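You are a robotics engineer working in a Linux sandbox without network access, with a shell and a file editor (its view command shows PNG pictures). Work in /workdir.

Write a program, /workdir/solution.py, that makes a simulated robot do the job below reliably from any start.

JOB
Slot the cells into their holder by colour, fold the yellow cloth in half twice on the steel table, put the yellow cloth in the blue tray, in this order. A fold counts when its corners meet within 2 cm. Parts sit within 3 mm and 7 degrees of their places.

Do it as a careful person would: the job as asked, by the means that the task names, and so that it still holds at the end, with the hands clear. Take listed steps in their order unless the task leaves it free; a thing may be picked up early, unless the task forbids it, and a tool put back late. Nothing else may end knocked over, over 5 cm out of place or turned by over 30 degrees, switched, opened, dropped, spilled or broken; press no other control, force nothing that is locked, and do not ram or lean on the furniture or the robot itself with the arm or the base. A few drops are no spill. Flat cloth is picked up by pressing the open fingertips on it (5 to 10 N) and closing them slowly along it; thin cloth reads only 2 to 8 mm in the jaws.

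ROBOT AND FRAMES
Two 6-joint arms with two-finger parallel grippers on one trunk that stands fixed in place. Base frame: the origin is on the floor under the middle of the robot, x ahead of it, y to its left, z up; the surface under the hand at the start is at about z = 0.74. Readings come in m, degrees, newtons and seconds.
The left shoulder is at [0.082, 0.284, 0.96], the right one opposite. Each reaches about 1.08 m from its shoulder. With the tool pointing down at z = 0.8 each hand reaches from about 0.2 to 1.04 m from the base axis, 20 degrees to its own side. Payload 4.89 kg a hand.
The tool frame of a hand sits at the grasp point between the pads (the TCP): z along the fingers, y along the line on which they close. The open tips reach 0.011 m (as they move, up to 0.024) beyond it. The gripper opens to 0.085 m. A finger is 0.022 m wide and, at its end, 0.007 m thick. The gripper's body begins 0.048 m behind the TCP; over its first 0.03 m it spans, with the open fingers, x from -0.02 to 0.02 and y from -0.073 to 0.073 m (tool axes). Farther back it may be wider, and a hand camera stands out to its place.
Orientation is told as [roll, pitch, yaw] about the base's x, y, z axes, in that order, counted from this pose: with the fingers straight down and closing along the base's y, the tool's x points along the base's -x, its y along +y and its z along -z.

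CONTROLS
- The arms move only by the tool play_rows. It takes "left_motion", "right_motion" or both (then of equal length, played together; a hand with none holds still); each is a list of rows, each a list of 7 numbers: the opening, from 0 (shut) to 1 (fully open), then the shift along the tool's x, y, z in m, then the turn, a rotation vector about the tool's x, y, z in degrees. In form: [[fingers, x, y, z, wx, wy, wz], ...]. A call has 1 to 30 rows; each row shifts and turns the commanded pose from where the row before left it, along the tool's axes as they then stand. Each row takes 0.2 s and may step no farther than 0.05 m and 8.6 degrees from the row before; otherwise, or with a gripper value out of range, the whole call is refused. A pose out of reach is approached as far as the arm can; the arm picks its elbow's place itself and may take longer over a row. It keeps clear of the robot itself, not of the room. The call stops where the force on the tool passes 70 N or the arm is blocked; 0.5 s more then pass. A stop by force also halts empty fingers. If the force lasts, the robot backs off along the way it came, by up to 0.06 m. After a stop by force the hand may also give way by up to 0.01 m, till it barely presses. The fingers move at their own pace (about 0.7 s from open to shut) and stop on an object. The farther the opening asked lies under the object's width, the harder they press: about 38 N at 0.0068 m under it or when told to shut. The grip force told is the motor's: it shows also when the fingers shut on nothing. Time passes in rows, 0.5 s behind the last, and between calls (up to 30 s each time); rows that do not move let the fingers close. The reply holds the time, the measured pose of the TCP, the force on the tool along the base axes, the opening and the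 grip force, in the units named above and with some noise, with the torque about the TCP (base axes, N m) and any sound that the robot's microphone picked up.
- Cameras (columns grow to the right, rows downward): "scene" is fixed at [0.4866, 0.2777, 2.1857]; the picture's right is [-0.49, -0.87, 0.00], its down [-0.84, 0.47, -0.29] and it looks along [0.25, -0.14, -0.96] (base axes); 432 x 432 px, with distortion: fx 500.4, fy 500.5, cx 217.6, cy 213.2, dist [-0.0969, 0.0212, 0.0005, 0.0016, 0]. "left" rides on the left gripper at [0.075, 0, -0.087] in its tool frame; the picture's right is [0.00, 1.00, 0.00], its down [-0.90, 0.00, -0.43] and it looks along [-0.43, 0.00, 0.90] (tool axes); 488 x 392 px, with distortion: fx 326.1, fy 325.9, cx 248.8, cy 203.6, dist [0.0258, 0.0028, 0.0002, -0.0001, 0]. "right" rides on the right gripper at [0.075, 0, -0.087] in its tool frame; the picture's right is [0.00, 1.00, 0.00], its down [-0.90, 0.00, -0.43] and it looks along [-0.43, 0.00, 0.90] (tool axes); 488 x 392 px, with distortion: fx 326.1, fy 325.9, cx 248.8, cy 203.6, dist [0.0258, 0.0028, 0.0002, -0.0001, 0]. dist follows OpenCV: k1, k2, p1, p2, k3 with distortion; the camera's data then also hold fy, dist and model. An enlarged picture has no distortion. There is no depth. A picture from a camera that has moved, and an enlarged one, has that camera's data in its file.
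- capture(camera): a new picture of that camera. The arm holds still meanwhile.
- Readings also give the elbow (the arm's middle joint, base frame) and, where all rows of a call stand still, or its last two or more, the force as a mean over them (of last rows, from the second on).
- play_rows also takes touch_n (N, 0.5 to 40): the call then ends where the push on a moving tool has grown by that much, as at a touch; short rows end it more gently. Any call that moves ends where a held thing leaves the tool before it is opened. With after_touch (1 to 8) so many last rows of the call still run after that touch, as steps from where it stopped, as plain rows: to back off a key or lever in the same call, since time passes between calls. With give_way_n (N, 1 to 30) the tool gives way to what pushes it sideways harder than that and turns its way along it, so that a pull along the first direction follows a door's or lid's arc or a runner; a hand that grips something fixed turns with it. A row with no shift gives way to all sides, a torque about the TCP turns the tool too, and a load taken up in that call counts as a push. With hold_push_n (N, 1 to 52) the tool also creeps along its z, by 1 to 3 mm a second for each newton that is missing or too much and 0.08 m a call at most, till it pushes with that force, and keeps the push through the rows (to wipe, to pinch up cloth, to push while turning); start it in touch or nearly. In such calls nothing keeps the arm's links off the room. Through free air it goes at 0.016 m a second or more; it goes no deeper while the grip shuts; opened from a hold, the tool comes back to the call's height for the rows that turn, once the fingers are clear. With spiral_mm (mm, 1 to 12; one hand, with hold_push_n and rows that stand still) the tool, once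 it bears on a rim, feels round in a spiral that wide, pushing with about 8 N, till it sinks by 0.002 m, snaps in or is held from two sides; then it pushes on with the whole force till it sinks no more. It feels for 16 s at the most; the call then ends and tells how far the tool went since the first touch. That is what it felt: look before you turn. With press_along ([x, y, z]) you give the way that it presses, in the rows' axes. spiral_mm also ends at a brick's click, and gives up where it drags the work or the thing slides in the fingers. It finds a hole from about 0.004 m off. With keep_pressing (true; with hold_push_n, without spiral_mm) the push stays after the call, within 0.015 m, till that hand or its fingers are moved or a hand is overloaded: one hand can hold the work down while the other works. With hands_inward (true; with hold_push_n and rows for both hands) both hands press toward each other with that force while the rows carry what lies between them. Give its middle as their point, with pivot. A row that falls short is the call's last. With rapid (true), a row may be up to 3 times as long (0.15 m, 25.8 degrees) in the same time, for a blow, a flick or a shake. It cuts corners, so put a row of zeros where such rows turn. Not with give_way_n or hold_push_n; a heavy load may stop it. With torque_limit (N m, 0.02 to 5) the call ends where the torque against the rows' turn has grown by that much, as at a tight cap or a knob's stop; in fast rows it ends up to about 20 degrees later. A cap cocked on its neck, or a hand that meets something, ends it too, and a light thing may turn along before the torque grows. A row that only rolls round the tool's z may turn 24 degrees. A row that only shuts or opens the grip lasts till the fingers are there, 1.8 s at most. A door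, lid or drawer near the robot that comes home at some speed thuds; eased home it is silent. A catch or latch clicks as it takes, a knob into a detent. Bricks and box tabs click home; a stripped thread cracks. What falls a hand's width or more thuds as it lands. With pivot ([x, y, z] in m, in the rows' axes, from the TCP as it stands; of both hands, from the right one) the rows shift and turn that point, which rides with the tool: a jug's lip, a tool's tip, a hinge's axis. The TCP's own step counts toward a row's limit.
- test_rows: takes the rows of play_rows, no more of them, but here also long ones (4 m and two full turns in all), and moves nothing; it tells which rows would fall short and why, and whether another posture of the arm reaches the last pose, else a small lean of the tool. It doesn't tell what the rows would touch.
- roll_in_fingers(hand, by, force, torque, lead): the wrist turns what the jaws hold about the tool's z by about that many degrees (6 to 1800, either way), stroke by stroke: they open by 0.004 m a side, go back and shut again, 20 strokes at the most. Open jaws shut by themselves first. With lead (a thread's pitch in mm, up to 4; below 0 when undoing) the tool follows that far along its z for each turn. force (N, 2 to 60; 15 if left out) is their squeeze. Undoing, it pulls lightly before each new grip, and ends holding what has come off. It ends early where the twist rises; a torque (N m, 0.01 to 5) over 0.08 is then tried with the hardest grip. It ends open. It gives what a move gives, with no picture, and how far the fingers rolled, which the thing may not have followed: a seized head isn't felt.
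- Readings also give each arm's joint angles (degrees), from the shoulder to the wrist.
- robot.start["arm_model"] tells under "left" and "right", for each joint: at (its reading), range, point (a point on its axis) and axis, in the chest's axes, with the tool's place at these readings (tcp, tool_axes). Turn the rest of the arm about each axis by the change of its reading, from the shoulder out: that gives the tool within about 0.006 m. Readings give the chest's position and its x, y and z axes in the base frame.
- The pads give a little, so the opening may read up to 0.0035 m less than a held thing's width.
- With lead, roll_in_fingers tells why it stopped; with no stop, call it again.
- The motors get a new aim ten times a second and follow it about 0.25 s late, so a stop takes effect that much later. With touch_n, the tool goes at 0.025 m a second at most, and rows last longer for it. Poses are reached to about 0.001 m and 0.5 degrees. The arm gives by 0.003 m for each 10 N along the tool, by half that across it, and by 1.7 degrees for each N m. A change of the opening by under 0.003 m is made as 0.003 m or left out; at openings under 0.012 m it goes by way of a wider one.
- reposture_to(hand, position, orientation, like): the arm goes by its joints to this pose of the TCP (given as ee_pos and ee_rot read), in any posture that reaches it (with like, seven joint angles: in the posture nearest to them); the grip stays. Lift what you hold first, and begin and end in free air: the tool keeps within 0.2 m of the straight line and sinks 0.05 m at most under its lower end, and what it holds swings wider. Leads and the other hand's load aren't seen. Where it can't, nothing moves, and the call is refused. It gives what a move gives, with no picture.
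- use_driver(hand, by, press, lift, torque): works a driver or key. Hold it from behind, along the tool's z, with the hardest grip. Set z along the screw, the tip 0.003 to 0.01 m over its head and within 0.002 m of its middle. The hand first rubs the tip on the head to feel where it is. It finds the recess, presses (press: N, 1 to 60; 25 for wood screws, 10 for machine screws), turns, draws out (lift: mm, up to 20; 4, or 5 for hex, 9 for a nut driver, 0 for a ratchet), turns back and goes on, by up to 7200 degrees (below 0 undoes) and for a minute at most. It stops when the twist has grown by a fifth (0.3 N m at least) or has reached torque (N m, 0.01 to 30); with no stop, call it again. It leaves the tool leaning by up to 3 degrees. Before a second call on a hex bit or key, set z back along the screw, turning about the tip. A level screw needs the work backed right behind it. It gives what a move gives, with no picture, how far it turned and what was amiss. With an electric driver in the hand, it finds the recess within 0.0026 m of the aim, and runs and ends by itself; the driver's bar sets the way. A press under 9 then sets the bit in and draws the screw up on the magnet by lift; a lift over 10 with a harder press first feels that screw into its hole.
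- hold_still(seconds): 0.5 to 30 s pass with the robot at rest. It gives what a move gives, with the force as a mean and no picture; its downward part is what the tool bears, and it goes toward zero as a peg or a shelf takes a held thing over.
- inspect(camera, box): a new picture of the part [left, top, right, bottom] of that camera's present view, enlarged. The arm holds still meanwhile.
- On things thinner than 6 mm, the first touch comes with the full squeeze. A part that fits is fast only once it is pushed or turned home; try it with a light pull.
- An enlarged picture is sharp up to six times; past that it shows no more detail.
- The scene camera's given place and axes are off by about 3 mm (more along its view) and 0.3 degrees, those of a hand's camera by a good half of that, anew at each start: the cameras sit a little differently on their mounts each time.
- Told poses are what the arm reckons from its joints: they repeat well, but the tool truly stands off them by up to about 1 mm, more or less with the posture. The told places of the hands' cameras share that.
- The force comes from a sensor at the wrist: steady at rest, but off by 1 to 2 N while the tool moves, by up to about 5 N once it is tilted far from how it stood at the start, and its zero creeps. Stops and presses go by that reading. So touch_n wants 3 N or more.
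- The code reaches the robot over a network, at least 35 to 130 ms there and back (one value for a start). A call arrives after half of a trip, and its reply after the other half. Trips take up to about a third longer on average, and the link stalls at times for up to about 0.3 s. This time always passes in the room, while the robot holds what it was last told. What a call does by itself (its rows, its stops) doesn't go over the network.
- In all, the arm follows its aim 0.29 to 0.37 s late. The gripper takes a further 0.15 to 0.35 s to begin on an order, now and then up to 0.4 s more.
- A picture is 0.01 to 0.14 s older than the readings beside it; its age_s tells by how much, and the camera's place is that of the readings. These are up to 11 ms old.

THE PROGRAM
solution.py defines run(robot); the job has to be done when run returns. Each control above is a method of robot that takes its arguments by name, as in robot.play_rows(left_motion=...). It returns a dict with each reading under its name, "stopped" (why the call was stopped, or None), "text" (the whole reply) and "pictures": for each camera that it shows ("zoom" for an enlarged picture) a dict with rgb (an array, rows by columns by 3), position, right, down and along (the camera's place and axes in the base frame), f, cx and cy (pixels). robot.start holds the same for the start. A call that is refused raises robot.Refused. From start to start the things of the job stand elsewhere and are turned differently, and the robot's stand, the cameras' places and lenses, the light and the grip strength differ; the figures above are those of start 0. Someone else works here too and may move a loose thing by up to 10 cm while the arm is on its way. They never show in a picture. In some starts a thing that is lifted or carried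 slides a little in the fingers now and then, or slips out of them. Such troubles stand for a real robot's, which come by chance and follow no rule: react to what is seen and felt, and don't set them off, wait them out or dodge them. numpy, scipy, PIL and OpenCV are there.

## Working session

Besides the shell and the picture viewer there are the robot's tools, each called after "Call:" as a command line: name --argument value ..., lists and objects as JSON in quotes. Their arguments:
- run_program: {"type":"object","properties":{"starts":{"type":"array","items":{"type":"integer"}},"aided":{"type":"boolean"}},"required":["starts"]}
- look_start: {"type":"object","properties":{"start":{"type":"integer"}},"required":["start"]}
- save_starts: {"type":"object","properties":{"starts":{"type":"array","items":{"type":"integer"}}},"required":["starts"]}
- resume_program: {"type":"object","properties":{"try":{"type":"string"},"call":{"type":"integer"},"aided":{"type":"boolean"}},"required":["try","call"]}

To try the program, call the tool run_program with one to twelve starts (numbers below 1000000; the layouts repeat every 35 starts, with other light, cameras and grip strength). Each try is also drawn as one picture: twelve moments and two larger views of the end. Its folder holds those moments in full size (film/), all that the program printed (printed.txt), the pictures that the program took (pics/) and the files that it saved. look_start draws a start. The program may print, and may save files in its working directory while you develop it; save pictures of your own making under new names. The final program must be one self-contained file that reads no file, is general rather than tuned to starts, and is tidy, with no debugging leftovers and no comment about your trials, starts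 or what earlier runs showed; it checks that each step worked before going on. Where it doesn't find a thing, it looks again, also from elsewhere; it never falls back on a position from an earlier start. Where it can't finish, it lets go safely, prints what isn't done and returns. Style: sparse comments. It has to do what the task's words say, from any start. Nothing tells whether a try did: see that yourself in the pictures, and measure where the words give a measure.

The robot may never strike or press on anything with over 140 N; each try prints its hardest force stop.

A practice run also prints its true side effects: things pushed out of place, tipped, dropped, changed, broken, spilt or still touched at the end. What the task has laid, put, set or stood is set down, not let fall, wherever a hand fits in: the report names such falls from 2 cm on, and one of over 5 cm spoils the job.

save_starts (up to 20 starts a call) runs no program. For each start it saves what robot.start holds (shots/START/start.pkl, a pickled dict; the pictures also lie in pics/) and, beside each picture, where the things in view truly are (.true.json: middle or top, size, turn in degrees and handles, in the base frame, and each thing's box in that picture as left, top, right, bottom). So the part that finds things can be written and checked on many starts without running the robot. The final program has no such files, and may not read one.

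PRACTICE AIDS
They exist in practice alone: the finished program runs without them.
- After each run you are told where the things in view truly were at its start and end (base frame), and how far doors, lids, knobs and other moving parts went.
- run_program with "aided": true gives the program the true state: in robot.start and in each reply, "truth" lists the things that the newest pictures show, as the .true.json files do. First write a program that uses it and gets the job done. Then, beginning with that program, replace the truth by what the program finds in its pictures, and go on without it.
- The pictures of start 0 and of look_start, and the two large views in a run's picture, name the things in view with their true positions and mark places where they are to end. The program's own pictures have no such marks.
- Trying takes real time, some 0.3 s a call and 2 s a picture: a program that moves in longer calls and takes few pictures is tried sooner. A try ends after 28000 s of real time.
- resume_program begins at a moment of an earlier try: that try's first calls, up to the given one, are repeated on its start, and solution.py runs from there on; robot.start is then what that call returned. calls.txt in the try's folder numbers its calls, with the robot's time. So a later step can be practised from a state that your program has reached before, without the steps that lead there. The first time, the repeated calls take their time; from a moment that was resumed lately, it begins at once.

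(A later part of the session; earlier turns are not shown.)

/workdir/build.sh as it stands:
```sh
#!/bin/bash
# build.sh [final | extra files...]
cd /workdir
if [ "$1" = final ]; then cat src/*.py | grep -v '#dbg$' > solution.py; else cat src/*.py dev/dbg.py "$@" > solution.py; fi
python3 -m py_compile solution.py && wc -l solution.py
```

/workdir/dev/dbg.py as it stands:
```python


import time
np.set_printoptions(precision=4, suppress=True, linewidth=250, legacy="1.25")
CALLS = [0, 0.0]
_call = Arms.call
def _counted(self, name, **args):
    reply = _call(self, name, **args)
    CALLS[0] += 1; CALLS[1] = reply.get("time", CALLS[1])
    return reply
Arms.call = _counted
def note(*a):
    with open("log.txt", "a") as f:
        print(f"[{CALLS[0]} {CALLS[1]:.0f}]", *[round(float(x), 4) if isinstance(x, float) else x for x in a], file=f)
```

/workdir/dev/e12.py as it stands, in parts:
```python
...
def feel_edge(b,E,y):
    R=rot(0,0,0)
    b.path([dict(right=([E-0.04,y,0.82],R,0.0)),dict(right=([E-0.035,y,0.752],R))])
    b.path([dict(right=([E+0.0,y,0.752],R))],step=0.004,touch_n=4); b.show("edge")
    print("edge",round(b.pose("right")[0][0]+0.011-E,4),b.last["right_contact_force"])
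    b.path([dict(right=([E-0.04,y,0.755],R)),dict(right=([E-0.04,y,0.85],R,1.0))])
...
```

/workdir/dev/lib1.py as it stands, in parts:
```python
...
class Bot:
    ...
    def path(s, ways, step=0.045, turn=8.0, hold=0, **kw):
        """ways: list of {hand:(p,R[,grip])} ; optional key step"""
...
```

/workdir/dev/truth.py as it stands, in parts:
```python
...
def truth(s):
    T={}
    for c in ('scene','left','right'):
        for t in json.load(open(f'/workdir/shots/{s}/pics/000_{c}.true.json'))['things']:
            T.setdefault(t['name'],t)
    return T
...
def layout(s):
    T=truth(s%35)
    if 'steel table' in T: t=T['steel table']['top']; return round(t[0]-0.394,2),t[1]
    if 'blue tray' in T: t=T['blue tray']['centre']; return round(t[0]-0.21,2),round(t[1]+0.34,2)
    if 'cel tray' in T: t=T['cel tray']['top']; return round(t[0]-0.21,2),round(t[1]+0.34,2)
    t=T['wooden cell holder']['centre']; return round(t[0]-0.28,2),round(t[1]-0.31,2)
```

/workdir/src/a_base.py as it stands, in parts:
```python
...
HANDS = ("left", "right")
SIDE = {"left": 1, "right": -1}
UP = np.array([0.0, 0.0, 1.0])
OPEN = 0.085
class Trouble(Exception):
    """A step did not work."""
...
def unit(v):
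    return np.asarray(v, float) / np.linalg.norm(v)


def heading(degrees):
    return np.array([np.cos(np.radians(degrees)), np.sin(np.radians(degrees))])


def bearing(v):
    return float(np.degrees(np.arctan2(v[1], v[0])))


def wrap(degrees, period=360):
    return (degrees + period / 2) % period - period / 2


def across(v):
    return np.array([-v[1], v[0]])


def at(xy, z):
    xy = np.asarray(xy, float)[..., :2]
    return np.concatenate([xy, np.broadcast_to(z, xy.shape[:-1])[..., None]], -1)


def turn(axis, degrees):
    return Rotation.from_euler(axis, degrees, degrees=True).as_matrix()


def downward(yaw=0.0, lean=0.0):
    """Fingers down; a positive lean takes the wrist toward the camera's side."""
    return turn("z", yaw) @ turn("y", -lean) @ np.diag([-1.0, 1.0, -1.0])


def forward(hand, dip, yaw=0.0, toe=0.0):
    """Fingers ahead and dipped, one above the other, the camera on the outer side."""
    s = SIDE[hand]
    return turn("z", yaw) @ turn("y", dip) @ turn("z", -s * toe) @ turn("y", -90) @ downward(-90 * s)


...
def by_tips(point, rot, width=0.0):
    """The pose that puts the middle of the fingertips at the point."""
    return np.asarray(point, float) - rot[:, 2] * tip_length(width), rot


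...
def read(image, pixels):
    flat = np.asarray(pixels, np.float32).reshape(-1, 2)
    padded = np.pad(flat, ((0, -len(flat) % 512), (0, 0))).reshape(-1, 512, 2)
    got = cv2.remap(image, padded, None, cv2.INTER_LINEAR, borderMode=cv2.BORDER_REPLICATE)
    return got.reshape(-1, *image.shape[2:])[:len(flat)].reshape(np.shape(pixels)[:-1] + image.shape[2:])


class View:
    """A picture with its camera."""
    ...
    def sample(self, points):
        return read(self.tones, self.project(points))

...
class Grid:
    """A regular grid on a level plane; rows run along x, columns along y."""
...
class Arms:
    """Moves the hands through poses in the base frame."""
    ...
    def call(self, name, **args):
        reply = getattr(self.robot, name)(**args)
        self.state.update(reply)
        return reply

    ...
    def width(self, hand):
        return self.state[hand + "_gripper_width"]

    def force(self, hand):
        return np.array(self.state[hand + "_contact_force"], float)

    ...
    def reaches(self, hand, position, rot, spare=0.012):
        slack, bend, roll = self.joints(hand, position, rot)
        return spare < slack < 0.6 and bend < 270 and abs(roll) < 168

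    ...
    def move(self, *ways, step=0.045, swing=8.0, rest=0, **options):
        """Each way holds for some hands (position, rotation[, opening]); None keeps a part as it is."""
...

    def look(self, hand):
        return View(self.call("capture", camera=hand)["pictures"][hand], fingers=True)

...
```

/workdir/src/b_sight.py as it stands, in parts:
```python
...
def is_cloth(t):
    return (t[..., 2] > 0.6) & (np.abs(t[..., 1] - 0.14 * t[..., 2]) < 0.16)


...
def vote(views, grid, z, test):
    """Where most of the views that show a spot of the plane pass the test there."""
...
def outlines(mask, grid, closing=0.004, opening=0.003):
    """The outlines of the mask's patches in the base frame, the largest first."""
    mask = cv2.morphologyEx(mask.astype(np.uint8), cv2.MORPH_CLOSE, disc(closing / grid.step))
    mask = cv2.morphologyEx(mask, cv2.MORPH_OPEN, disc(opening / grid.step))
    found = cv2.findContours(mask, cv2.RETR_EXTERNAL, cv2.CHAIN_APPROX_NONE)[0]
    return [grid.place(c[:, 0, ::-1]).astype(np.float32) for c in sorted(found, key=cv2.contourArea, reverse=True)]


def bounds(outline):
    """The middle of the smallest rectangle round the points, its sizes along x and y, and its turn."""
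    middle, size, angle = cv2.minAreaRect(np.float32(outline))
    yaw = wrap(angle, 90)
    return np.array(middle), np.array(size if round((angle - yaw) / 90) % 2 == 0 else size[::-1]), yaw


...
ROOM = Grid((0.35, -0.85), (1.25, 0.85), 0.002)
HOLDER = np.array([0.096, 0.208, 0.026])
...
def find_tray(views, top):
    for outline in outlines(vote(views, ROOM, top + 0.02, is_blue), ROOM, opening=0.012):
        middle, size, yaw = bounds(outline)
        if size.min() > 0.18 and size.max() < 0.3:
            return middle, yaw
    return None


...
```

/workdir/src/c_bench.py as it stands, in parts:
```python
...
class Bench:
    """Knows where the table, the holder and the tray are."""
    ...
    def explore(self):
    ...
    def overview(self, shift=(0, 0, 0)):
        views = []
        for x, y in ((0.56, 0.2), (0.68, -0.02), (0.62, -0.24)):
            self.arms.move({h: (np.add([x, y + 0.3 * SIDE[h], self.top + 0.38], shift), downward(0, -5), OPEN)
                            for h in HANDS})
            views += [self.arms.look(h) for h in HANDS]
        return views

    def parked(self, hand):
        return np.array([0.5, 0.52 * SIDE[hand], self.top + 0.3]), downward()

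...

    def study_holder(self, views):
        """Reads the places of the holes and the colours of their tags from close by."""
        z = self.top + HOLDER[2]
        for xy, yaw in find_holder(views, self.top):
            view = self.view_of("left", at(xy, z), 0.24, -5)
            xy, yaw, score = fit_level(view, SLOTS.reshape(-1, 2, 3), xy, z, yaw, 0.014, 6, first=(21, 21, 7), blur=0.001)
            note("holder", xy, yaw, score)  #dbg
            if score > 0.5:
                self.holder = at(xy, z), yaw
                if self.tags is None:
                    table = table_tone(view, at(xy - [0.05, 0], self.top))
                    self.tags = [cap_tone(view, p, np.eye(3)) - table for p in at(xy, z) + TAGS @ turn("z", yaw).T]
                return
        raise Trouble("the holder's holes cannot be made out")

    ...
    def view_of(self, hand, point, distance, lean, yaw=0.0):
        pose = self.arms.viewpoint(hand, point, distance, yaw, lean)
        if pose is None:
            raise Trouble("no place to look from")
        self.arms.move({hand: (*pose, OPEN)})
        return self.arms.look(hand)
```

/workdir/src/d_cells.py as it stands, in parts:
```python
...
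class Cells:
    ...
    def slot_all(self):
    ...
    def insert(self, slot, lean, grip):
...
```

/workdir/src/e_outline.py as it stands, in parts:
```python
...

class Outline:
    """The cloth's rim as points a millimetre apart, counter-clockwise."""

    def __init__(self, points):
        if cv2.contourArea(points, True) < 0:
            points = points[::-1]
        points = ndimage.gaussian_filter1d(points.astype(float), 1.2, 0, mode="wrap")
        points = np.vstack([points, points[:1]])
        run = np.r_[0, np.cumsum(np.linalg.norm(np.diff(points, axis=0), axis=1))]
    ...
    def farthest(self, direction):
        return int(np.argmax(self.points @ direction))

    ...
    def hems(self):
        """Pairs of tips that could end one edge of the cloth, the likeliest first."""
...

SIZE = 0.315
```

```bash
cd /workdir; python3 - <<'E'
s=open('src/e_outline.py').read()
s=s.replace('''

SIZE = 0.315
''','''
    def side(self, start, end, trim=0.15):
        """The line through the rim between two points: a point on it, its direction and its worst wave."""
        rim = self.stretch(start, end)
        rim = rim[int(trim * len(rim)):int((1 - trim) * len(rim)) + 1]
        way = np.linalg.svd(rim - rim.mean(0), full_matrices=False)[2][0]
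        way = way * np.sign(way @ (rim[-1] - rim[0]))
        return rim.mean(0), way, np.abs((rim - rim.mean(0)) @ across(way)).max()

    def is_oblong(self, short, long):
        """Whether it is a clean rectangle of about these sizes."""
        excess = np.sort(self.size) - [short, long]
        return bool((excess > -0.014).all() and (excess < 0.016).all() and self.area > 0.88 * self.size.prod())

    def halfway(self):
        """If the nearer half lies flat: the middles of the side edges, and the way away from the robot."""
        ends = [self.farthest(heading(self.yaw + 180 - 45 * SIDE[h])) for h in HANDS]
        length = np.linalg.norm(self[ends[0]] - self[ends[1]])
        half = int(500 * SIZE)
        lines = self.side(*ends, 0.05), self.side(ends[0] - half, ends[0]), self.side(ends[1], ends[1] + half)
        ahead = across(lines[0][1])
        square = all(abs(line[1] @ lines[0][1]) < 0.12 for line in lines[1:])
        note("  halfway", length, [round(l[2], 4) for l in lines], [round(l[1] @ lines[0][1], 3) for l in lines[1:]], self.area / SIZE ** 2)  #dbg
        if abs(length - SIZE) > 0.015 or not square or max(line[2] for line in lines) > 0.006 or self.area < 0.72 * SIZE ** 2:
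            return None
        starts = [self[end] + ahead * ((lines[0][0] - self[end]) @ ahead) / 2 for end in ends]
        middles = [p + way * (SIZE / 2 + (start - p) @ ahead) / (way @ ahead) for (p, way, _), start in zip(lines[1:], starts)]
        return dict(zip(HANDS, middles)), ahead
''')
s=s.replace('''class Outline:''','''SIZE = 0.315


class Outline:''')
open('src/e_outline.py','w').write(s)
s=open('src/c_bench.py').read()
s=s.replace('''    def study_holder(self''','''    def feel_edge(self, y):
        arms, z = self.arms, self.top + 0.012
        arms.move({"right": ([self.edge - 0.035, y, z + 0.1], downward(), 0.0)}, {"right": ([self.edge - 0.035, y, z + 0.025], None)})
        early = arms.move({"right": ([self.edge - 0.03, y, z], None)}, step=0.005, touch_n=5)
        if early or not arms.move({"right": ([self.edge + 0.01, y, z], None)}, step=0.004, touch_n=4):
            raise Trouble("the table's edge is not where it seemed")
        self.edge = arms.pose("right")[0][0] + 0.011
        note("edge", self.edge)  #dbg
        arms.move({"right": ([self.edge - 0.03, y, z], None)}, {"right": ([self.edge - 0.03, y, z + 0.15], None)})

    def study_holder(self''')
open('src/c_bench.py','w').write(s)
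E
cat > src/f_cloth.py <<'E'


# ---------------------------------------------------------------- folding the cloth

PINCH = 0.042
OVERHANG = 0.025
INSET = 0.02


class Cloth:
    """Hand places are given from the table's edge (x) and its top (z)."""

    def __init__(self, arms, bench):
        self.arms, self.bench = arms, bench
        self.middle = None
        self.stack = None

    def lane(self, half):
        """The y nearest the robot's middle where this half width fits between the tray and the holder."""
        low, high = self.bench.tray[0][1] + 0.113 + half, self.bench.holder[0][1] - HOLDER[1] / 2 - half
        return float(np.clip(0, low, high)) if low < high else (low + high) / 2

    def fold_and_stow(self):
        self.find()
        self.bench.feel_edge(self.bench.tray[0][1] + 0.1)
        for _ in range(16):
            try:
                outline = self.look()
                if outline.is_oblong(SIZE / 2, SIZE / 2) and self.stack is not None:
                    if self.stow(outline):
                        return
                elif outline.is_oblong(SIZE / 2, SIZE):
                    self.second_fold(outline)
                elif outline.halfway():
                    self.first_fold(outline)
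                else:
                    self.spread(outline)
            except Trouble as trouble:
                print("Trying the cloth again:", trouble)
                note("TROUBLE", trouble)  #dbg
                self.let_go()
        raise Trouble("the cloth is not folded and in the tray")

    def find(self):
        bench = self.bench
        for shift in ((0, -0.1, 0), (-0.1, 0, 0.08)):
            views = bench.overview(shift)
            bench.tray = find_tray(views, bench.top) or bench.tray
            found = outlines(vote(views, ROOM, bench.top, is_cloth), ROOM, opening=0.012)
            if found:
                self.middle = bounds(found[0])[0]
                return
        raise Trouble("the cloth is not in sight")

    def seen_in(self, view, middle, reach, rise=0.002):
        grid = Grid(middle - reach, middle + reach, 0.001)
        found = outlines(vote([view], grid, self.bench.top + rise, is_cloth), grid, 0.002, 0.002)
        return Outline(found[0]) if found and cv2.contourArea(found[0]) > 0.001 else None

    def look(self, distance=0.45):
        bench = self.bench
        self.arms.move({"left": (*bench.parked("left"), OPEN)})
        for _ in range(4):
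            view = bench.view_of("right", at(self.middle + [0.02, 0], bench.top), distance, -10)
            outline = self.seen_in(view, self.middle, 0.3)
            if outline is None:
                self.find()
                continue
            aimed, self.middle = self.middle, outline.middle
            note("look", outline.middle - [bench.edge, 0], outline.size, outline.yaw, outline.area / outline.size.prod(), true_corners(self))  #dbg
            if np.linalg.norm(aimed - outline.middle) < 0.05:
                return outline
        raise Trouble("the cloth is not in sight")

    def holding(self):
        return [h for h in HANDS if self.arms.opening[h] == 0 and self.arms.width(h) > 0.0006]

    def require(self, *hands):
        note("  widths", [self.arms.width(h) for h in hands])  #dbg
        if not set(hands) <= set(self.holding()):
            raise Trouble("it is not in the fingers")

    def pair(self, x, y, z, half, rots, yaw=0.0, opening=None):
        """Both hands side by side, their fingertips about the given middle."""
        middle, aside = np.array([self.bench.edge + x, y, self.bench.top + z]), at(heading(yaw + 90), 0.0) * half
        more = () if opening is None else (opening,)
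        return {h: by_tips(middle + SIDE[h] * aside, turn("z", yaw) @ rots[h]) + more for h in HANDS}

    def pinch(self, outline, spots):
        """Each spot is a place and a hand's yaw."""
        arms, top = self.arms, self.bench.top

        def over(z):
            return {h: (*by_tips(at(xy, top + z), downward(yaw)), PINCH) for h, (xy, yaw) in spots.items()}

        if not all(arms.reaches(h, *pose[:2], spare=0.003) for h, pose in over(0).items()):
            raise Trouble("it is out of reach")
        arms.move(over(0.14), over(0.075))
        hand, (xy, _) = next(iter(spots.items()))
        near = Grid(xy - 0.02, xy + 0.02, 0.002).xy.reshape(-1, 2)
        expected = [cv2.pointPolygonTest(np.float32(outline.points), tuple(p), False) > 0 for p in near]
        agreed = np.mean(is_cloth(arms.look(hand).sample(at(near, top + 0.002))) == expected)
        note("  agreed", agreed)  #dbg
        if agreed < 0.7:
            raise Trouble("it has moved")
        arms.move(over(0.015))
        arms.move(over(0.002), step=0.005, touch_n=6)
        rows = [[f * PINCH / OPEN] + [0.0] * 6 for f in (1, *np.linspace(1, 0, 8), 0, 0)]
        arms.call("play_rows", **{h + "_motion": rows for h in spots}, hold_push_n=7)
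        arms.opening.update({h: 0.0 for h in spots})
        self.require(*spots)
        return over

    def spread(self, outline):
        """Takes two neighbouring corners, pulls their edge taut and draws the cloth over the table's edge."""
        arms, bench, y = self.arms, self.bench, self.lane(0.175)
        self.stack = None
        for mark, a, b in outline.hems():
            rim = outline.stretch(a, b)
            inward = [unit(unit(outline[i - 25] - outline[i]) + unit(outline[i + 25] - outline[i]) * 1.0) for i in (a, b)]
            points = [rim[0] + 0.024 * inward[0], rim[-1] + 0.024 * inward[1]]
            points.sort(key=lambda p: -p[1])
            yaw = bearing(points[0] - points[1]) - 90
            if abs(yaw) < 65 and min(p[0] for p in points) > bench.edge + 0.02:
                break
        else:
            raise Trouble("no two corners lie free")
        note("spread", mark, points, yaw)  #dbg
        self.pinch(outline, {h: (p, yaw) for h, p in zip(HANDS, points)})
        level, leaning = dict.fromkeys(HANDS, downward()), dict.fromkeys(HANDS, downward(0, 25))
        half = min(0.115, np.linalg.norm(points[0] - points[1]) / 2 + 0.01)
        arms.move({**{h: (arms.pose(h)[0] + 0.085 * UP, None) for h in HANDS}, "step": 0.025},
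                  self.pair(0.06, y, 0.335, half, level), step=0.035)
        self.require(*HANDS)
        half = self.stretch()
        arms.move(self.pair(-0.05, y, 0.34, half, level), self.pair(-0.05, y, 0.18, half, level),
                  {**self.pair(0.13, y, 0.085, half, leaning), "step": 0.03},
                  {**self.pair(0.3, y, 0.015, half, leaning), "step": 0.03})
        self.require(*HANDS)
        arms.move({**{h: (None, None, 0.034) for h in HANDS}, "rows": 3}, self.pair(0.3, y, 0.12, half, leaning),
                  self.pair(0.2, y, 0.25, 0.2, level))
        self.middle = np.array([bench.edge + 0.16, y])

    def stretch(self):
        """Parts the hands till the edge between them is taut; gives half their distance."""
        arms = self.arms
        for _ in range(24):
            pull = (arms.force("right") - arms.force("left"))[1] / 2
            half = (arms.pose("left")[0] - arms.pose("right")[0])[1] / 2
            if pull > 2.0 or half > SIZE / 2 - 0.005:
                break
            gain = 0.006 if pull < 0.7 else 0.002
            arms.move({h: (arms.pose(h)[0] + [0, SIDE[h] * gain, 0], None) for h in HANDS})
        note("  stretch", 2 * half, pull)  #dbg
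        return half

    def first_fold(self, outline):
        """Lifts it by the middles of two sides, so that it hangs double, and lays it down again."""
        arms, y = self.arms, self.lane(0.175)
        middles, ahead = outline.halfway()
        self.stack = None
        spots = {h: (middles[h] - SIDE[h] * 0.016 * across(ahead), bearing(ahead) - 90 * SIDE[h]) for h in HANDS}
        note("first", spots)  #dbg
        over = self.pinch(outline, spots)
        rots, half = {h: downward(-90 * SIDE[h]) for h in HANDS}, SIZE / 2 - 0.012

        def lifted(z, step):
            return {**{h: pose[:2] for h, pose in over(z).items()}, "step": step}

        arms.move(lifted(0.035, 0.015), lifted(0.185, 0.03), self.pair(-0.03, y, 0.19, half, rots), step=0.035)
        self.require(*HANDS)
        arms.move(*[self.pair(x, y, z, half, rots) for x, z in ((-0.03, 0.1), (0.09, 0.04), (0.18, 0.008))], step=0.025)
        self.require(*HANDS)
        arms.move({**{h: (None, None, 0.021) for h in HANDS}, "rows": 3},
                  {**self.pair(0.18, y, 0.11, half, rots), "step": 0.03}, self.pair(0.15, y, 0.25, 0.2, rots))
        self.middle = np.array([self.bench.edge + 0.1, y])

    def slide(self, start, yaw, end, angle, rise=0.0):
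        """Presses the open fingertips on the folded cloth and moves it bodily."""
        arms, z = self.arms, self.bench.top + rise
        note("slide", start, yaw, end, angle)  #dbg
        arms.move({"right": (at(start, z + 0.07), downward(yaw), OPEN)}, {"right": (at(start, z + 0.017), None), "step": 0.02})
        arms.move({"right": (None, None), "rows": 3}, hold_push_n=4)
        arms.move({"right": (at(end, arms.pose("right")[0][2]), downward(yaw + angle * 1.02))}, step=0.015, swing=5, hold_push_n=4)
        arms.move({"right": (at(end, z + 0.07), None)}, step=0.03)
        self.middle = np.array(end)

    def scoop(self, spots, yaws):
        """Brings a finger under the overhanging cloth at each y and shuts the other one on it."""
        arms, bench = self.arms, self.bench

        def under(x, z, width, opening):
            way = {}
            for h, y in spots.items():
                rot = yaws[h]
                tip = np.array([bench.edge - 0.003 + x, y, bench.top + z]) + rot[:, 1] * np.sign(rot[2, 1]) * width / 2
                way[h] = (*by_tips(tip, rot, width), opening)
            return way

        arms.move({h: ([bench.edge - 0.04, y + 0.09 * SIDE[h] * (len(spots) - 1), bench.top + 0.21], downward(-90 * SIDE[h]), 0.05)
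                   for h, y in spots.items()})
        arms.move(under(-0.05, 0.04, 0.05, 0.05), under(-0.035, -0.03, 0.05, 0.05),
                  {**under(0.001, -0.03, 0.05, 0.05), "step": 0.02}, {**under(0, 0.002, 0.05, 0.05), "step": 0.01})
        widths = np.linspace(0.05, 0, 8)
        arms.move(*[under(0, 0.002, max(a, 0.003), b) for a, b in zip(widths, [*widths[1:], 0])], rest=2)
        self.require(*spots)

    def second_fold(self, outline):
        """Turns the strip till one end overhangs, clamps that end and lays it back on the other."""
        arms, bench, y = self.arms, self.bench, max(self.lane(0.095), self.lane(0.185))
        goal = np.array([bench.edge - OVERHANG + SIZE / 2, y])
        for tries in range(4):
            yaw = outline.yaw if outline.size[1] > outline.size[0] else outline.yaw + 90
            along = heading(yaw - 90)
            middle = outline.middle + along * (outline.size.max() - SIZE) / 2 * (along[0] > 0.9)
            if abs(middle[0] - goal[0]) < 0.003 and abs(middle[1] - y) < 0.02 and abs(yaw - 90) < 1.6:
                break
            if tries == 3:
                raise Trouble("it does not slide into place")
            self.slide(middle, yaw, goal, 90 - yaw)
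            outline = self.look()
            if not outline.is_oblong(SIZE / 2, SIZE):
                raise Trouble("the first fold has come apart")
        half = outline.size.min() / 2 - INSET
        near = middle - along * SIZE / 2
        depth = bench.edge - 0.003 - (near - half * across(along))[0]
        y = near[1]

        def both(x, z, dip, y=y, **more):
            return self.pair(x, y, z, half, {h: forward(h, dip, toe=15) for h in HANDS}, **more)

        note("second", depth, y, half)  #dbg
        self.scoop({h: y + SIDE[h] * half for h in HANDS}, {h: forward(h, 26, toe=15) for h in HANDS})
        arms.move(both(0.01, 0.06, 45), both(0.04, 0.2, 70), both(0.01, 0.31, 90), both(-0.04, 0.31, 90), step=0.03)
        self.require(*HANDS)
        arms.move(both(-0.04, 0.2, 90), both(0.11, 0.13, 80), both(0.305, 0.05, 60), step=0.025)
        arms.move(both(0.21, 0.09, 60), both(0.1, 0.055, 70), step=0.02, rest=1)
        self.require(*HANDS)
        for z in (0.035, 0.018):
            corners = {h: self.lower_corner(h, np.array([bench.edge + 0.04, y + SIDE[h] * SIZE / 4])) for h in HANDS}
            yaw = bearing(corners["left"] - corners["right"]) - 90
            x, y = corners["right"] + (depth + 0.012) * heading(yaw) + (half + INSET) * heading(yaw + 90) - [bench.edge, 0]
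            note("  corners", {h: c - [bench.edge, 0] for h, c in corners.items()}, yaw, x, y, true_corners(self))  #dbg
            if abs(yaw) > 25 or abs(np.linalg.norm(corners["left"] - corners["right"]) - SIZE / 2) > 0.02:
                raise Trouble("its lower half does not lie flat")
            arms.move(both(x + (z - 0.018), z, 70, y, yaw=yaw), step=0.012, rest=1)
        arms.move(*[both(x, z, 70, y, yaw=yaw, opening=w) for w in (0.017, 0.034, 0.051, 0.068)], rest=2)
        arms.move({**both(x - 0.005, 0.06, 70, y, yaw=yaw), "step": 0.02},
                  {h: ([bench.edge, y + SIDE[h] * 0.18, bench.top + 0.21], downward(-90 * SIDE[h]), OPEN) for h in HANDS})
        self.stack = corners["right"]
        self.middle = self.stack + SIZE / 4 * (heading(yaw) + heading(yaw + 90))

    def lower_corner(self, hand, expected):
        outline = self.seen_in(self.arms.look(hand, fingers=False), expected, 0.09)
        if outline is None:
            raise Trouble("its lower half is not in sight")
        return outline[outline.farthest(heading(180 - 45 * SIDE[hand]))]

    def stow(self, outline):
        """Clamps the four corners at the table's edge and lays the cloth along the tray's diagonal."""
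        arms, bench, y = self.arms, self.bench, self.lane(0.125)
        reach = SIZE / 4 * np.sqrt(2)
        if np.abs(outline.middle - bench.tray[0]).max() < 0.11:
            return self.settle(outline)
        for tries in range(4):
            toward = bearing(self.stack - outline.middle)
            toward += wrap(outline.yaw + 45 - toward, 90)
            middle = outline[outline.farthest(-heading(toward))] + (reach - 0.001) * heading(toward)
            goal = np.array([bench.edge - 0.032 + reach, y])
            self.stack = middle + reach * heading(toward)
            if abs(middle[0] - goal[0]) < 0.004 and abs(wrap(toward - 180)) < 4:
                break
            if tries == 3:
                raise Trouble("it does not slide into place")
            self.slide(middle, outline.yaw, goal, wrap(180 - toward))
            self.stack = goal - [reach, 0]
            outline = self.look(0.36)
        y = self.stack[1]

        def one(point, dip, yaw=0.0, *opening):
            poses = (by_tips(point, forward("right", d, yaw)) for d in range(dip, 25, -5))
            pose = next((p for p in poses if arms.reaches("right", *p)), None)
            if pose is None:
                raise Trouble("the tray is out of reach")
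            return {"right": pose + opening}

        self.scoop({"right": y}, {"right": forward("right", 26)})
        arms.move(*[one([bench.edge + x, y, bench.top + z], dip) for x, z, dip in ((0.01, 0.06, 45), (0.04, 0.17, 70), (0.06, 0.24, 90))],
                  step=0.025)
        arms.move(one(at(bench.tray[0], bench.top + 0.25), 90, 45 + bench.tray[1]), step=0.03, rest=1)
        self.require("right")
        tray = find_tray([arms.look("right", fingers=False)], bench.top)
        note("  tray", bench.tray, tray)  #dbg
        middle, yaw = bench.tray = tray or bench.tray

        def along(s, z, dip, *opening):
            return one(at(middle + s * heading(yaw + 45), bench.top + 0.004 + z), dip, yaw + 45, *opening)

        arms.move(along(0.1, 0.24, 90), along(0.095, 0.185, 90), step=0.03)
        arms.move(along(0.05, 0.135, 80), along(-0.01, 0.07, 70), along(-0.06, 0.016, 70), step=0.015)
        arms.move(*[along(-0.06, 0.016, 70, w) for w in (0.017, 0.034, 0.051, 0.064)], rest=2)
        arms.move({**along(-0.06, 0.066, 70), "step": 0.015}, {"right": (at(middle - [0.08, 0], bench.top + 0.22), downward(), OPEN)})
        self.middle = middle
        return False

    def settle(self, outline):
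        """Whether the cloth lies clear of the tray's rim; if not, slides it to the middle."""
        middle, yaw = self.bench.tray
        note("settle", np.abs((outline.points - middle) @ turn("z", yaw)[:2, :2]).max())  #dbg
        if np.abs((outline.points - middle) @ turn("z", yaw)[:2, :2]).max() < 0.106:
            return True
        self.slide(outline.middle, outline.yaw, middle, wrap(yaw - outline.yaw, 90), 0.006)
        return False

    def let_go(self):
        """Lays down on the table whatever the hands still hold and takes them away."""
        arms, bench, held = self.arms, self.bench, self.holding()
        for h in HANDS:
            position = arms.pose(h)[0]
            if h not in held:
                back = 0.03 * (position[0] < bench.edge)
                arms.move({h: (position - [back, 0, 0], None, max(PINCH, arms.opening[h]))},
                          {h: (at(position - [back, 0, 0], max(position[2], bench.top + 0.15)), None)}, {h: bench.parked(h)})
        if held:
            shift = self.lane(0.175) - np.mean([arms.pose(h)[0][1] for h in held])
            height = 0.45 if len(held) == 1 else 0.35
            now = {h: arms.pose(h)[0] for h in held}
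            rots = {h: downward() if len(held) == 1 else arms.pose(h)[1] for h in held}
            arms.move({h: (at(now[h], bench.top + height), None) for h in held},
                      *[{h: ([bench.edge + x, now[h][1] + shift, bench.top + z], rots[h]) for h in held}
                        for x, z in ((0.03, height), (0.22, 0.05))], step=0.03)
            arms.move({**{h: (None, None, PINCH) for h in held}, "rows": 3},
                      {h: (arms.pose(h)[0] + 0.15 * UP, None) for h in held}, {h: bench.parked(h) for h in held})
            self.middle = np.array([bench.edge + 0.12, self.lane(0.175)])
E
python3 - <<'E'
s=open('/workdir/src/a_base.py').read()
s=s.replace('''    def look(self, hand):
        return View(self.call("capture", camera=hand)["pictures"][hand], fingers=True)''','''    def look(self, hand, fingers=True):
        return View(self.call("capture", camera=hand)["pictures"][hand], fingers)''')
open('/workdir/src/a_base.py','w').write(s)
E
cat >> dev/dbg.py <<'E'
def true_corners(c):
    for t in c.arms.state.get("truth") or []:
        if t["name"] == "yellow cloth":
            return "TRUE " + str(((np.array(t["own_corners"]) - [c.bench.edge, 0, 0.74]) * 1000).round().astype(int).tolist()).replace(" ", "")
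    return ""
E
cat > src/z_run.py <<'E'


def run(robot):
    arms = Arms(robot)
    bench = Bench(arms)
    bench.explore()
    Cells(arms, bench).slot_all()
    Cloth(arms, bench).fold_and_stow()
E
cat > dev/clothonly.py <<'E'

def run(robot):
    arms = Arms(robot)
    bench = Bench(arms)
    bench.explore()
    Cloth(arms, bench).fold_and_stow()
E
python3 - <<'E'
import sys; sys.path.insert(0,'/workdir/dev'); from truth import *
for s in range(35):
    T=truth(s); E,Y=layout(s); y=np.clip(0,Y-0.0525,Y+0.031)
    ys=[t['centre'][1] for k,t in T.items() if 'reference' in k]
    print(s,round(min(ys)-y,2),end=' | ')
E
./build.sh dev/clothonly.py
```

```text
0 0.04 | 1 0.14 | 2 0.04 | 3 0.07 | 4 0.07 | 5 0.09 | 6 0.2 | 7 0.07 | 8 0.13 | 9 0.13 | 10 0.1 | 11 0.18 | 12 0.06 | 13 0.09 | 14 0.07 | 15 0.09 | 16 0.14 | 17 0.05 | 18 0.07 | 19 0.15 | 20 0.11 | 21 0.06 | 22 0.14 | 23 0.08 | 24 0.09 | 25 0.11 | 26 0.02 | 27 0.07 | 28 0.05 | 29 0.08 | 30 0.12 | 31 0.07 | 32 0.1 | 33 0.09 | 34 0.12 | 1367 solution.py
```

```bash
cd /workdir && ls && ls src dev runs | head -100 && cat build.sh && wc -l src/*.py && cat src/a_base.py
```

```text
__pycache__
build.sh
dev
pics
runs
shots
solution.py
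src
start0
view
dev:
clothonly.py
d1.py
data.py
dbg.py
e1.py
e10.py
e11.py
e12.py
e2.py
e3.py
e4.py
e5.py
e6.py
e7.py
e8.py
e9.py
kin.py
lib0.py
lib1.py
mont.py
pre.py
pre2.py
t1.py
truth.py

runs:
003_start27
004_start1
005_start1
006_start10
006_start5
006_start7
006_start9
007_start1
007_start11
007_start22
007_start30
007_start8
007_start9
008_start1
008_start11
008_start22
008_start8
008_start9
009_start1
009_start11
009_start22
009_start30
009_start8
009_start9
010_start9
011_start1
011_start11
011_start22
011_start30
011_start8
011_start9
012_start1
013_start1
014_start1
015_start1
016_start1
017_start1
017_start11
017_start22
017_start30
017_start8
017_start9
018_start0
018_start12
018_start18
018_start19
018_start2
018_start20
018_start26
018_start27
018_start3
018_start33
018_start4
018_start6
019_start12
019_start26
019_start3
020_start12
020_start19
020_start26
020_start3
021_start12

src:
a_base.py
b_sight.py
c_bench.py
d_cells.py
e_outline.py
f_cloth.py
z_run.py
#!/bin/bash
# build.sh [final | extra files...]
cd /workdir
if [ "$1" = final ]; then cat src/*.py | grep -v '#dbg$' > solution.py; else cat src/*.py dev/dbg.py "$@" > solution.py; fi
python3 -m py_compile solution.py && wc -l solution.py
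  273 src/a_base.py
  249 src/b_sight.py
   94 src/c_bench.py
  301 src/d_cells.py
   83 src/e_outline.py
  334 src/f_cloth.py
    8 src/z_run.py
 1342 total
"""Slots the cells into their holder, folds the cloth twice and lays it in the tray."""
import itertools

import cv2
import numpy as np
from scipy import ndimage
from scipy.optimize import linear_sum_assignment, minimize
from scipy.spatial.transform import Rotation

HANDS = ("left", "right")
SIDE = {"left": 1, "right": -1}
UP = np.array([0.0, 0.0, 1.0])
OPEN = 0.085


class Trouble(Exception):
    """A step did not work."""


# ---------------------------------------------------------------- geometry

def unit(v):
    return np.asarray(v, float) / np.linalg.norm(v)


def heading(degrees):
    return np.array([np.cos(np.radians(degrees)), np.sin(np.radians(degrees))])


def bearing(v):
    return float(np.degrees(np.arctan2(v[1], v[0])))


def wrap(degrees, period=360):
    return (degrees + period / 2) % period - period / 2


def across(v):
    return np.array([-v[1], v[0]])


def at(xy, z):
    xy = np.asarray(xy, float)[..., :2]
    return np.concatenate([xy, np.broadcast_to(z, xy.shape[:-1])[..., None]], -1)


def turn(axis, degrees):
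    return Rotation.from_euler(axis, degrees, degrees=True).as_matrix()


def downward(yaw=0.0, lean=0.0):
    """Fingers down; a positive lean takes the wrist toward the camera's side."""
    return turn("z", yaw) @ turn("y", -lean) @ np.diag([-1.0, 1.0, -1.0])


def forward(hand, dip, yaw=0.0, toe=0.0):
    """Fingers ahead and dipped, one above the other, the camera on the outer side."""
    s = SIDE[hand]
    return turn("z", yaw) @ turn("y", dip) @ turn("z", -s * toe) @ turn("y", -90) @ downward(-90 * s)


def tip_length(width):
    f = width / OPEN
    return 0.0245 - 0.0135 * f * (0.2 + 0.8 * f)


def by_tips(point, rot, width=0.0):
    """The pose that puts the middle of the fingertips at the point."""
    return np.asarray(point, float) - rot[:, 2] * tip_length(width), rot


# ---------------------------------------------------------------- pictures

# Columns: brightness, red over green, yellow over blue; all of logarithms.
TONES = np.array([[1 / 3, 1, 0.5], [1 / 3, -1, 0.5], [1 / 3, 0, -1]], np.float32)


def read(image, pixels):
    flat = np.asarray(pixels, np.float32).reshape(-1, 2)
    padded = np.pad(flat, ((0, -len(flat) % 512), (0, 0))).reshape(-1, 512, 2)
    got = cv2.remap(image, padded, None, cv2.INTER_LINEAR, borderMode=cv2.BORDER_REPLICATE)
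    return got.reshape(-1, *image.shape[2:])[:len(flat)].reshape(np.shape(pixels)[:-1] + image.shape[2:])


class View:
    """A picture with its camera."""

    def __init__(self, picture, fingers=False):
        self.tones = np.log(np.asarray(picture["rgb"], np.float32) + 6) @ TONES
        self.origin = np.array(picture["position"], float)
        self.axes = np.array([picture["right"], picture["down"], picture["along"]], float)
        self.focal = np.array([picture["f"], picture.get("fy", picture["f"])], float)
        self.centre = np.array([picture["cx"], picture["cy"]], float)
        self.dist = np.zeros(5) if picture.get("dist") is None else np.array(picture["dist"], float)
        self.size = np.array(self.tones.shape[1::-1])
        self.fingers = fingers

    def slopes(self, points):
        c = (np.asarray(points, float) - self.origin) @ self.axes.T
        return np.clip(c[..., :2] / np.maximum(c[..., 2:], 1e-3), -1.5, 1.5)

    def project(self, points):
        n = self.slopes(points)
        x, y = n[..., 0], n[..., 1]
        k1, k2, p1, p2, k3 = self.dist
        r = x * x + y * y
        bent = np.stack([x * k + 2 * p1 * x * y + p2 * (r + 2 * x * x),
                         y * k + 2 * p2 * x * y + p1 * (r + 2 * y * y)], -1)
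        return bent * self.focal + self.centre

    def on_plane(self, pixels, z):
        n = ((np.asarray(pixels, float) - self.centre) / self.focal).reshape(-1, 1, 2)
        n = cv2.undistortPoints(n, np.eye(3), self.dist).reshape(-1, 2)
        rays = at(n, 1.0) @ self.axes
        return self.origin + rays * ((z - self.origin[2]) / rays[:, 2:])

    def shows(self, points):
        px = self.project(points)
        inside = ((px >= 1) & (px <= self.size - 2)).all(-1)
        if self.fingers:
            n = self.slopes(points)
            inside &= (n[..., 1] < 0.085) | (np.abs(n[..., 0]) < 0.3)
        return inside

    def sample(self, points):
        return read(self.tones, self.project(points))

    def scale(self, point):
        """Pixels to the metre at the point."""
        return self.focal[0] / np.linalg.norm(point - self.origin)


class Grid:
    """A regular grid on a level plane; rows run along x, columns along y."""

    def __init__(self, low, high, step):
        self.low, self.step = np.array(low, float), step
        shape = np.ceil((np.array(high) - self.low) / step).astype(int)
        self.xy = self.low + step * np.stack(np.meshgrid(*map(np.arange, shape), indexing="ij"), -1)

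    def picture(self, view, z):
        points = at(self.xy, z)
        return view.sample(points), view.shows(points)

    def place(self, index):
        return self.low + self.step * np.asarray(index, float)

    def index(self, xy):
        return np.round((np.asarray(xy)[..., :2] - self.low) / self.step).astype(int)


# ---------------------------------------------------------------- the robot

class Arms:
    """Moves the hands through poses in the base frame."""

    def __init__(self, robot):
        self.robot = robot
        self.state = dict(robot.start)
        self.opening = {h: min(OPEN, self.width(h)) for h in HANDS}
        self.model = robot.start["arm_model"]
        self.first = {h: (self.pose(h), View(robot.start["pictures"][h])) for h in HANDS}

    def call(self, name, **args):
        reply = getattr(self.robot, name)(**args)
        self.state.update(reply)
        return reply

    def pose(self, hand):
        tilt = turn("xyz", self.state[hand + "_ee_rot"])
        return np.array(self.state[hand + "_ee_pos"], float), tilt @ downward()

    def width(self, hand):
        return self.state[hand + "_gripper_width"]

    def force(self, hand):
        return np.array(self.state[hand + "_contact_force"], float)

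    def joints(self, hand, position, rot):
        """The stretch left in the arm (m) and the angles of its first and last wrist joint."""
        s = SIDE[hand]
        base = np.array(self.model[hand]["point"][0]) + self.state["chest position"]
        wrist = position - 0.242 * rot[:, 2] - base
        swing = np.arctan2(wrist[1], wrist[0]) + s * np.arcsin(min(1.0, 0.134 / np.hypot(*wrist[:2])))
        out = np.array([np.cos(swing), np.sin(swing), 0.0])
        link = unit(np.cross(rot[:, 2], np.cross(UP, out)))
        reach = wrist - 0.1 * link
        span = np.hypot(reach @ out, reach[2])
        elbow = np.arccos(np.clip((span ** 2 - 0.425 ** 2 - 0.392 ** 2) / (2 * 0.425 * 0.392), -1, 1))
        shoulder = np.arctan2(reach @ out, reach[2]) - np.arctan2(0.392 * np.sin(elbow), 0.425 + 0.392 * np.cos(elbow))
        bend = shoulder + elbow + np.pi / 2 - np.arctan2(link @ out, link[2])
        roll = s * np.arctan2(-rot[:, 1] @ link, -rot[:, 0] @ link)
        return 0.817 - span, np.degrees(bend), np.degrees(roll)

    def reaches(self, hand, position, rot, spare=0.012):
        slack, bend, roll = self.joints(hand, position, rot)
        return spare < slack < 0.6 and bend < 270 and abs(roll) < 168

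    def leg(self, hand, start, end):
        """The turn from one pose to another, rolling the way that the wrist allows."""
        (p0, r0), (p1, r1) = start, end
        z = r0.T @ r1[:, 2]
        axis = np.cross(UP, z)
        tilt = axis / max(np.linalg.norm(axis), 1e-9) * np.arctan2(np.linalg.norm(axis), z[2])
        rest = Rotation.from_rotvec(tilt).as_matrix().T @ r0.T @ r1
        roll = bearing(rest[:2, 0])

        def between(f, roll):
            return p0 + f * (p1 - p0), r0 @ Rotation.from_rotvec(f * tilt).as_matrix() @ turn("z", f * roll)

        mean = (self.joints(hand, p0, r0)[2] + self.joints(hand, p1, r1)[2]) / 2
        roll = min(roll, roll - np.copysign(360, roll),
                   key=lambda r: abs(self.joints(hand, *between(0.5, r))[2] - mean))
        return lambda f: between(f, roll), np.hypot(roll, np.degrees(np.linalg.norm(tilt)))

    def move(self, *ways, step=0.045, swing=8.0, rest=0, **options):
        """Each way holds for some hands (position, rotation[, opening]); None keeps a part as it is."""
        hands = [h for h in HANDS if any(h in way for way in ways)]
        now = {h: self.pose(h) for h in hands}
        rows = {h: [] for h in hands}
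        for way in ways:
            legs, count = {}, way.get("rows", 1)
            for h in hands:
                goal = way.get(h, (None, None))
                end = tuple(old if new is None else np.asarray(new, float) for old, new in zip(now[h], goal))
                if len(goal) > 2:
                    self.opening[h] = goal[2]
                legs[h], angle = self.leg(h, now[h], end)
                length = np.linalg.norm(end[0] - now[h][0])
                count = max(count, int(np.ceil(max(length / way.get("step", step), angle / swing))))
            for h, i in itertools.product(hands, range(count)):
                (p0, r0), now[h] = now[h], legs[h]((i + 1) / count)
                twist = Rotation.from_matrix(r0.T @ now[h][1]).as_rotvec(degrees=True)
                rows[h].append([self.opening[h] / OPEN, *(r0.T @ (now[h][0] - p0)), *twist])
        for h in hands:
            rows[h] += [[self.opening[h] / OPEN] + [0.0] * 6] * rest
        for i in range(0, len(rows[hands[0]]), 30):
            motion = {h + "_motion": np.array(rows[h][i:i + 30]).tolist() for h in hands}
            reply = self.call("play_rows", **motion, **options)
            if reply["stopped"] and "touch_n" in options:
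                return True
            if reply["stopped"]:
                raise Trouble(reply["stopped"])
        missed = max(np.linalg.norm(self.pose(h)[0] - now[h][0]) for h in hands)
        if missed > 0.012 and "hold_push_n" not in options:
            raise Trouble("a hand fell short of its goal")
        return False

    def look(self, hand, fingers=True):
        return View(self.call("capture", camera=hand)["pictures"][hand], fingers)

    def zoom(self, hand, point, radius):
        """An enlarged picture of what lies within the radius of the point."""
        position, rot = self.pose(hand)
        (p0, r0), whole = self.first[hand]
        seen = p0 + r0 @ rot.T @ (point - position)
        half = whole.focal[0] * radius / np.linalg.norm(seen - whole.origin) * whole.size / whole.size[1]
        half = np.clip(half, whole.size / 12, whole.size / 2 - 1)
        middle = np.clip(whole.project(seen), half, whole.size - half)
        box = [int(round(v)) for v in (*(middle - half), *(middle + half))]
        return View(self.call("inspect", camera=hand, box=box)["pictures"]["zoom"])

    def viewpoint(self, hand, point, distance, yaw=0.0, lean=0.0):
        """A pose from which the point shows clear of the fingers; it leans more where reach is short."""
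        (p0, r0), whole = self.first[hand]
        offset = r0.T @ (whole.origin - p0 + distance * unit(whole.axes[2] - 0.19 * whole.axes[1]))
        for extra in range(0, 45, 5):
            rot = downward(yaw, lean + extra)
            position = point - rot @ offset
            if self.reaches(hand, position, rot):
                return position, rot
        return None
```

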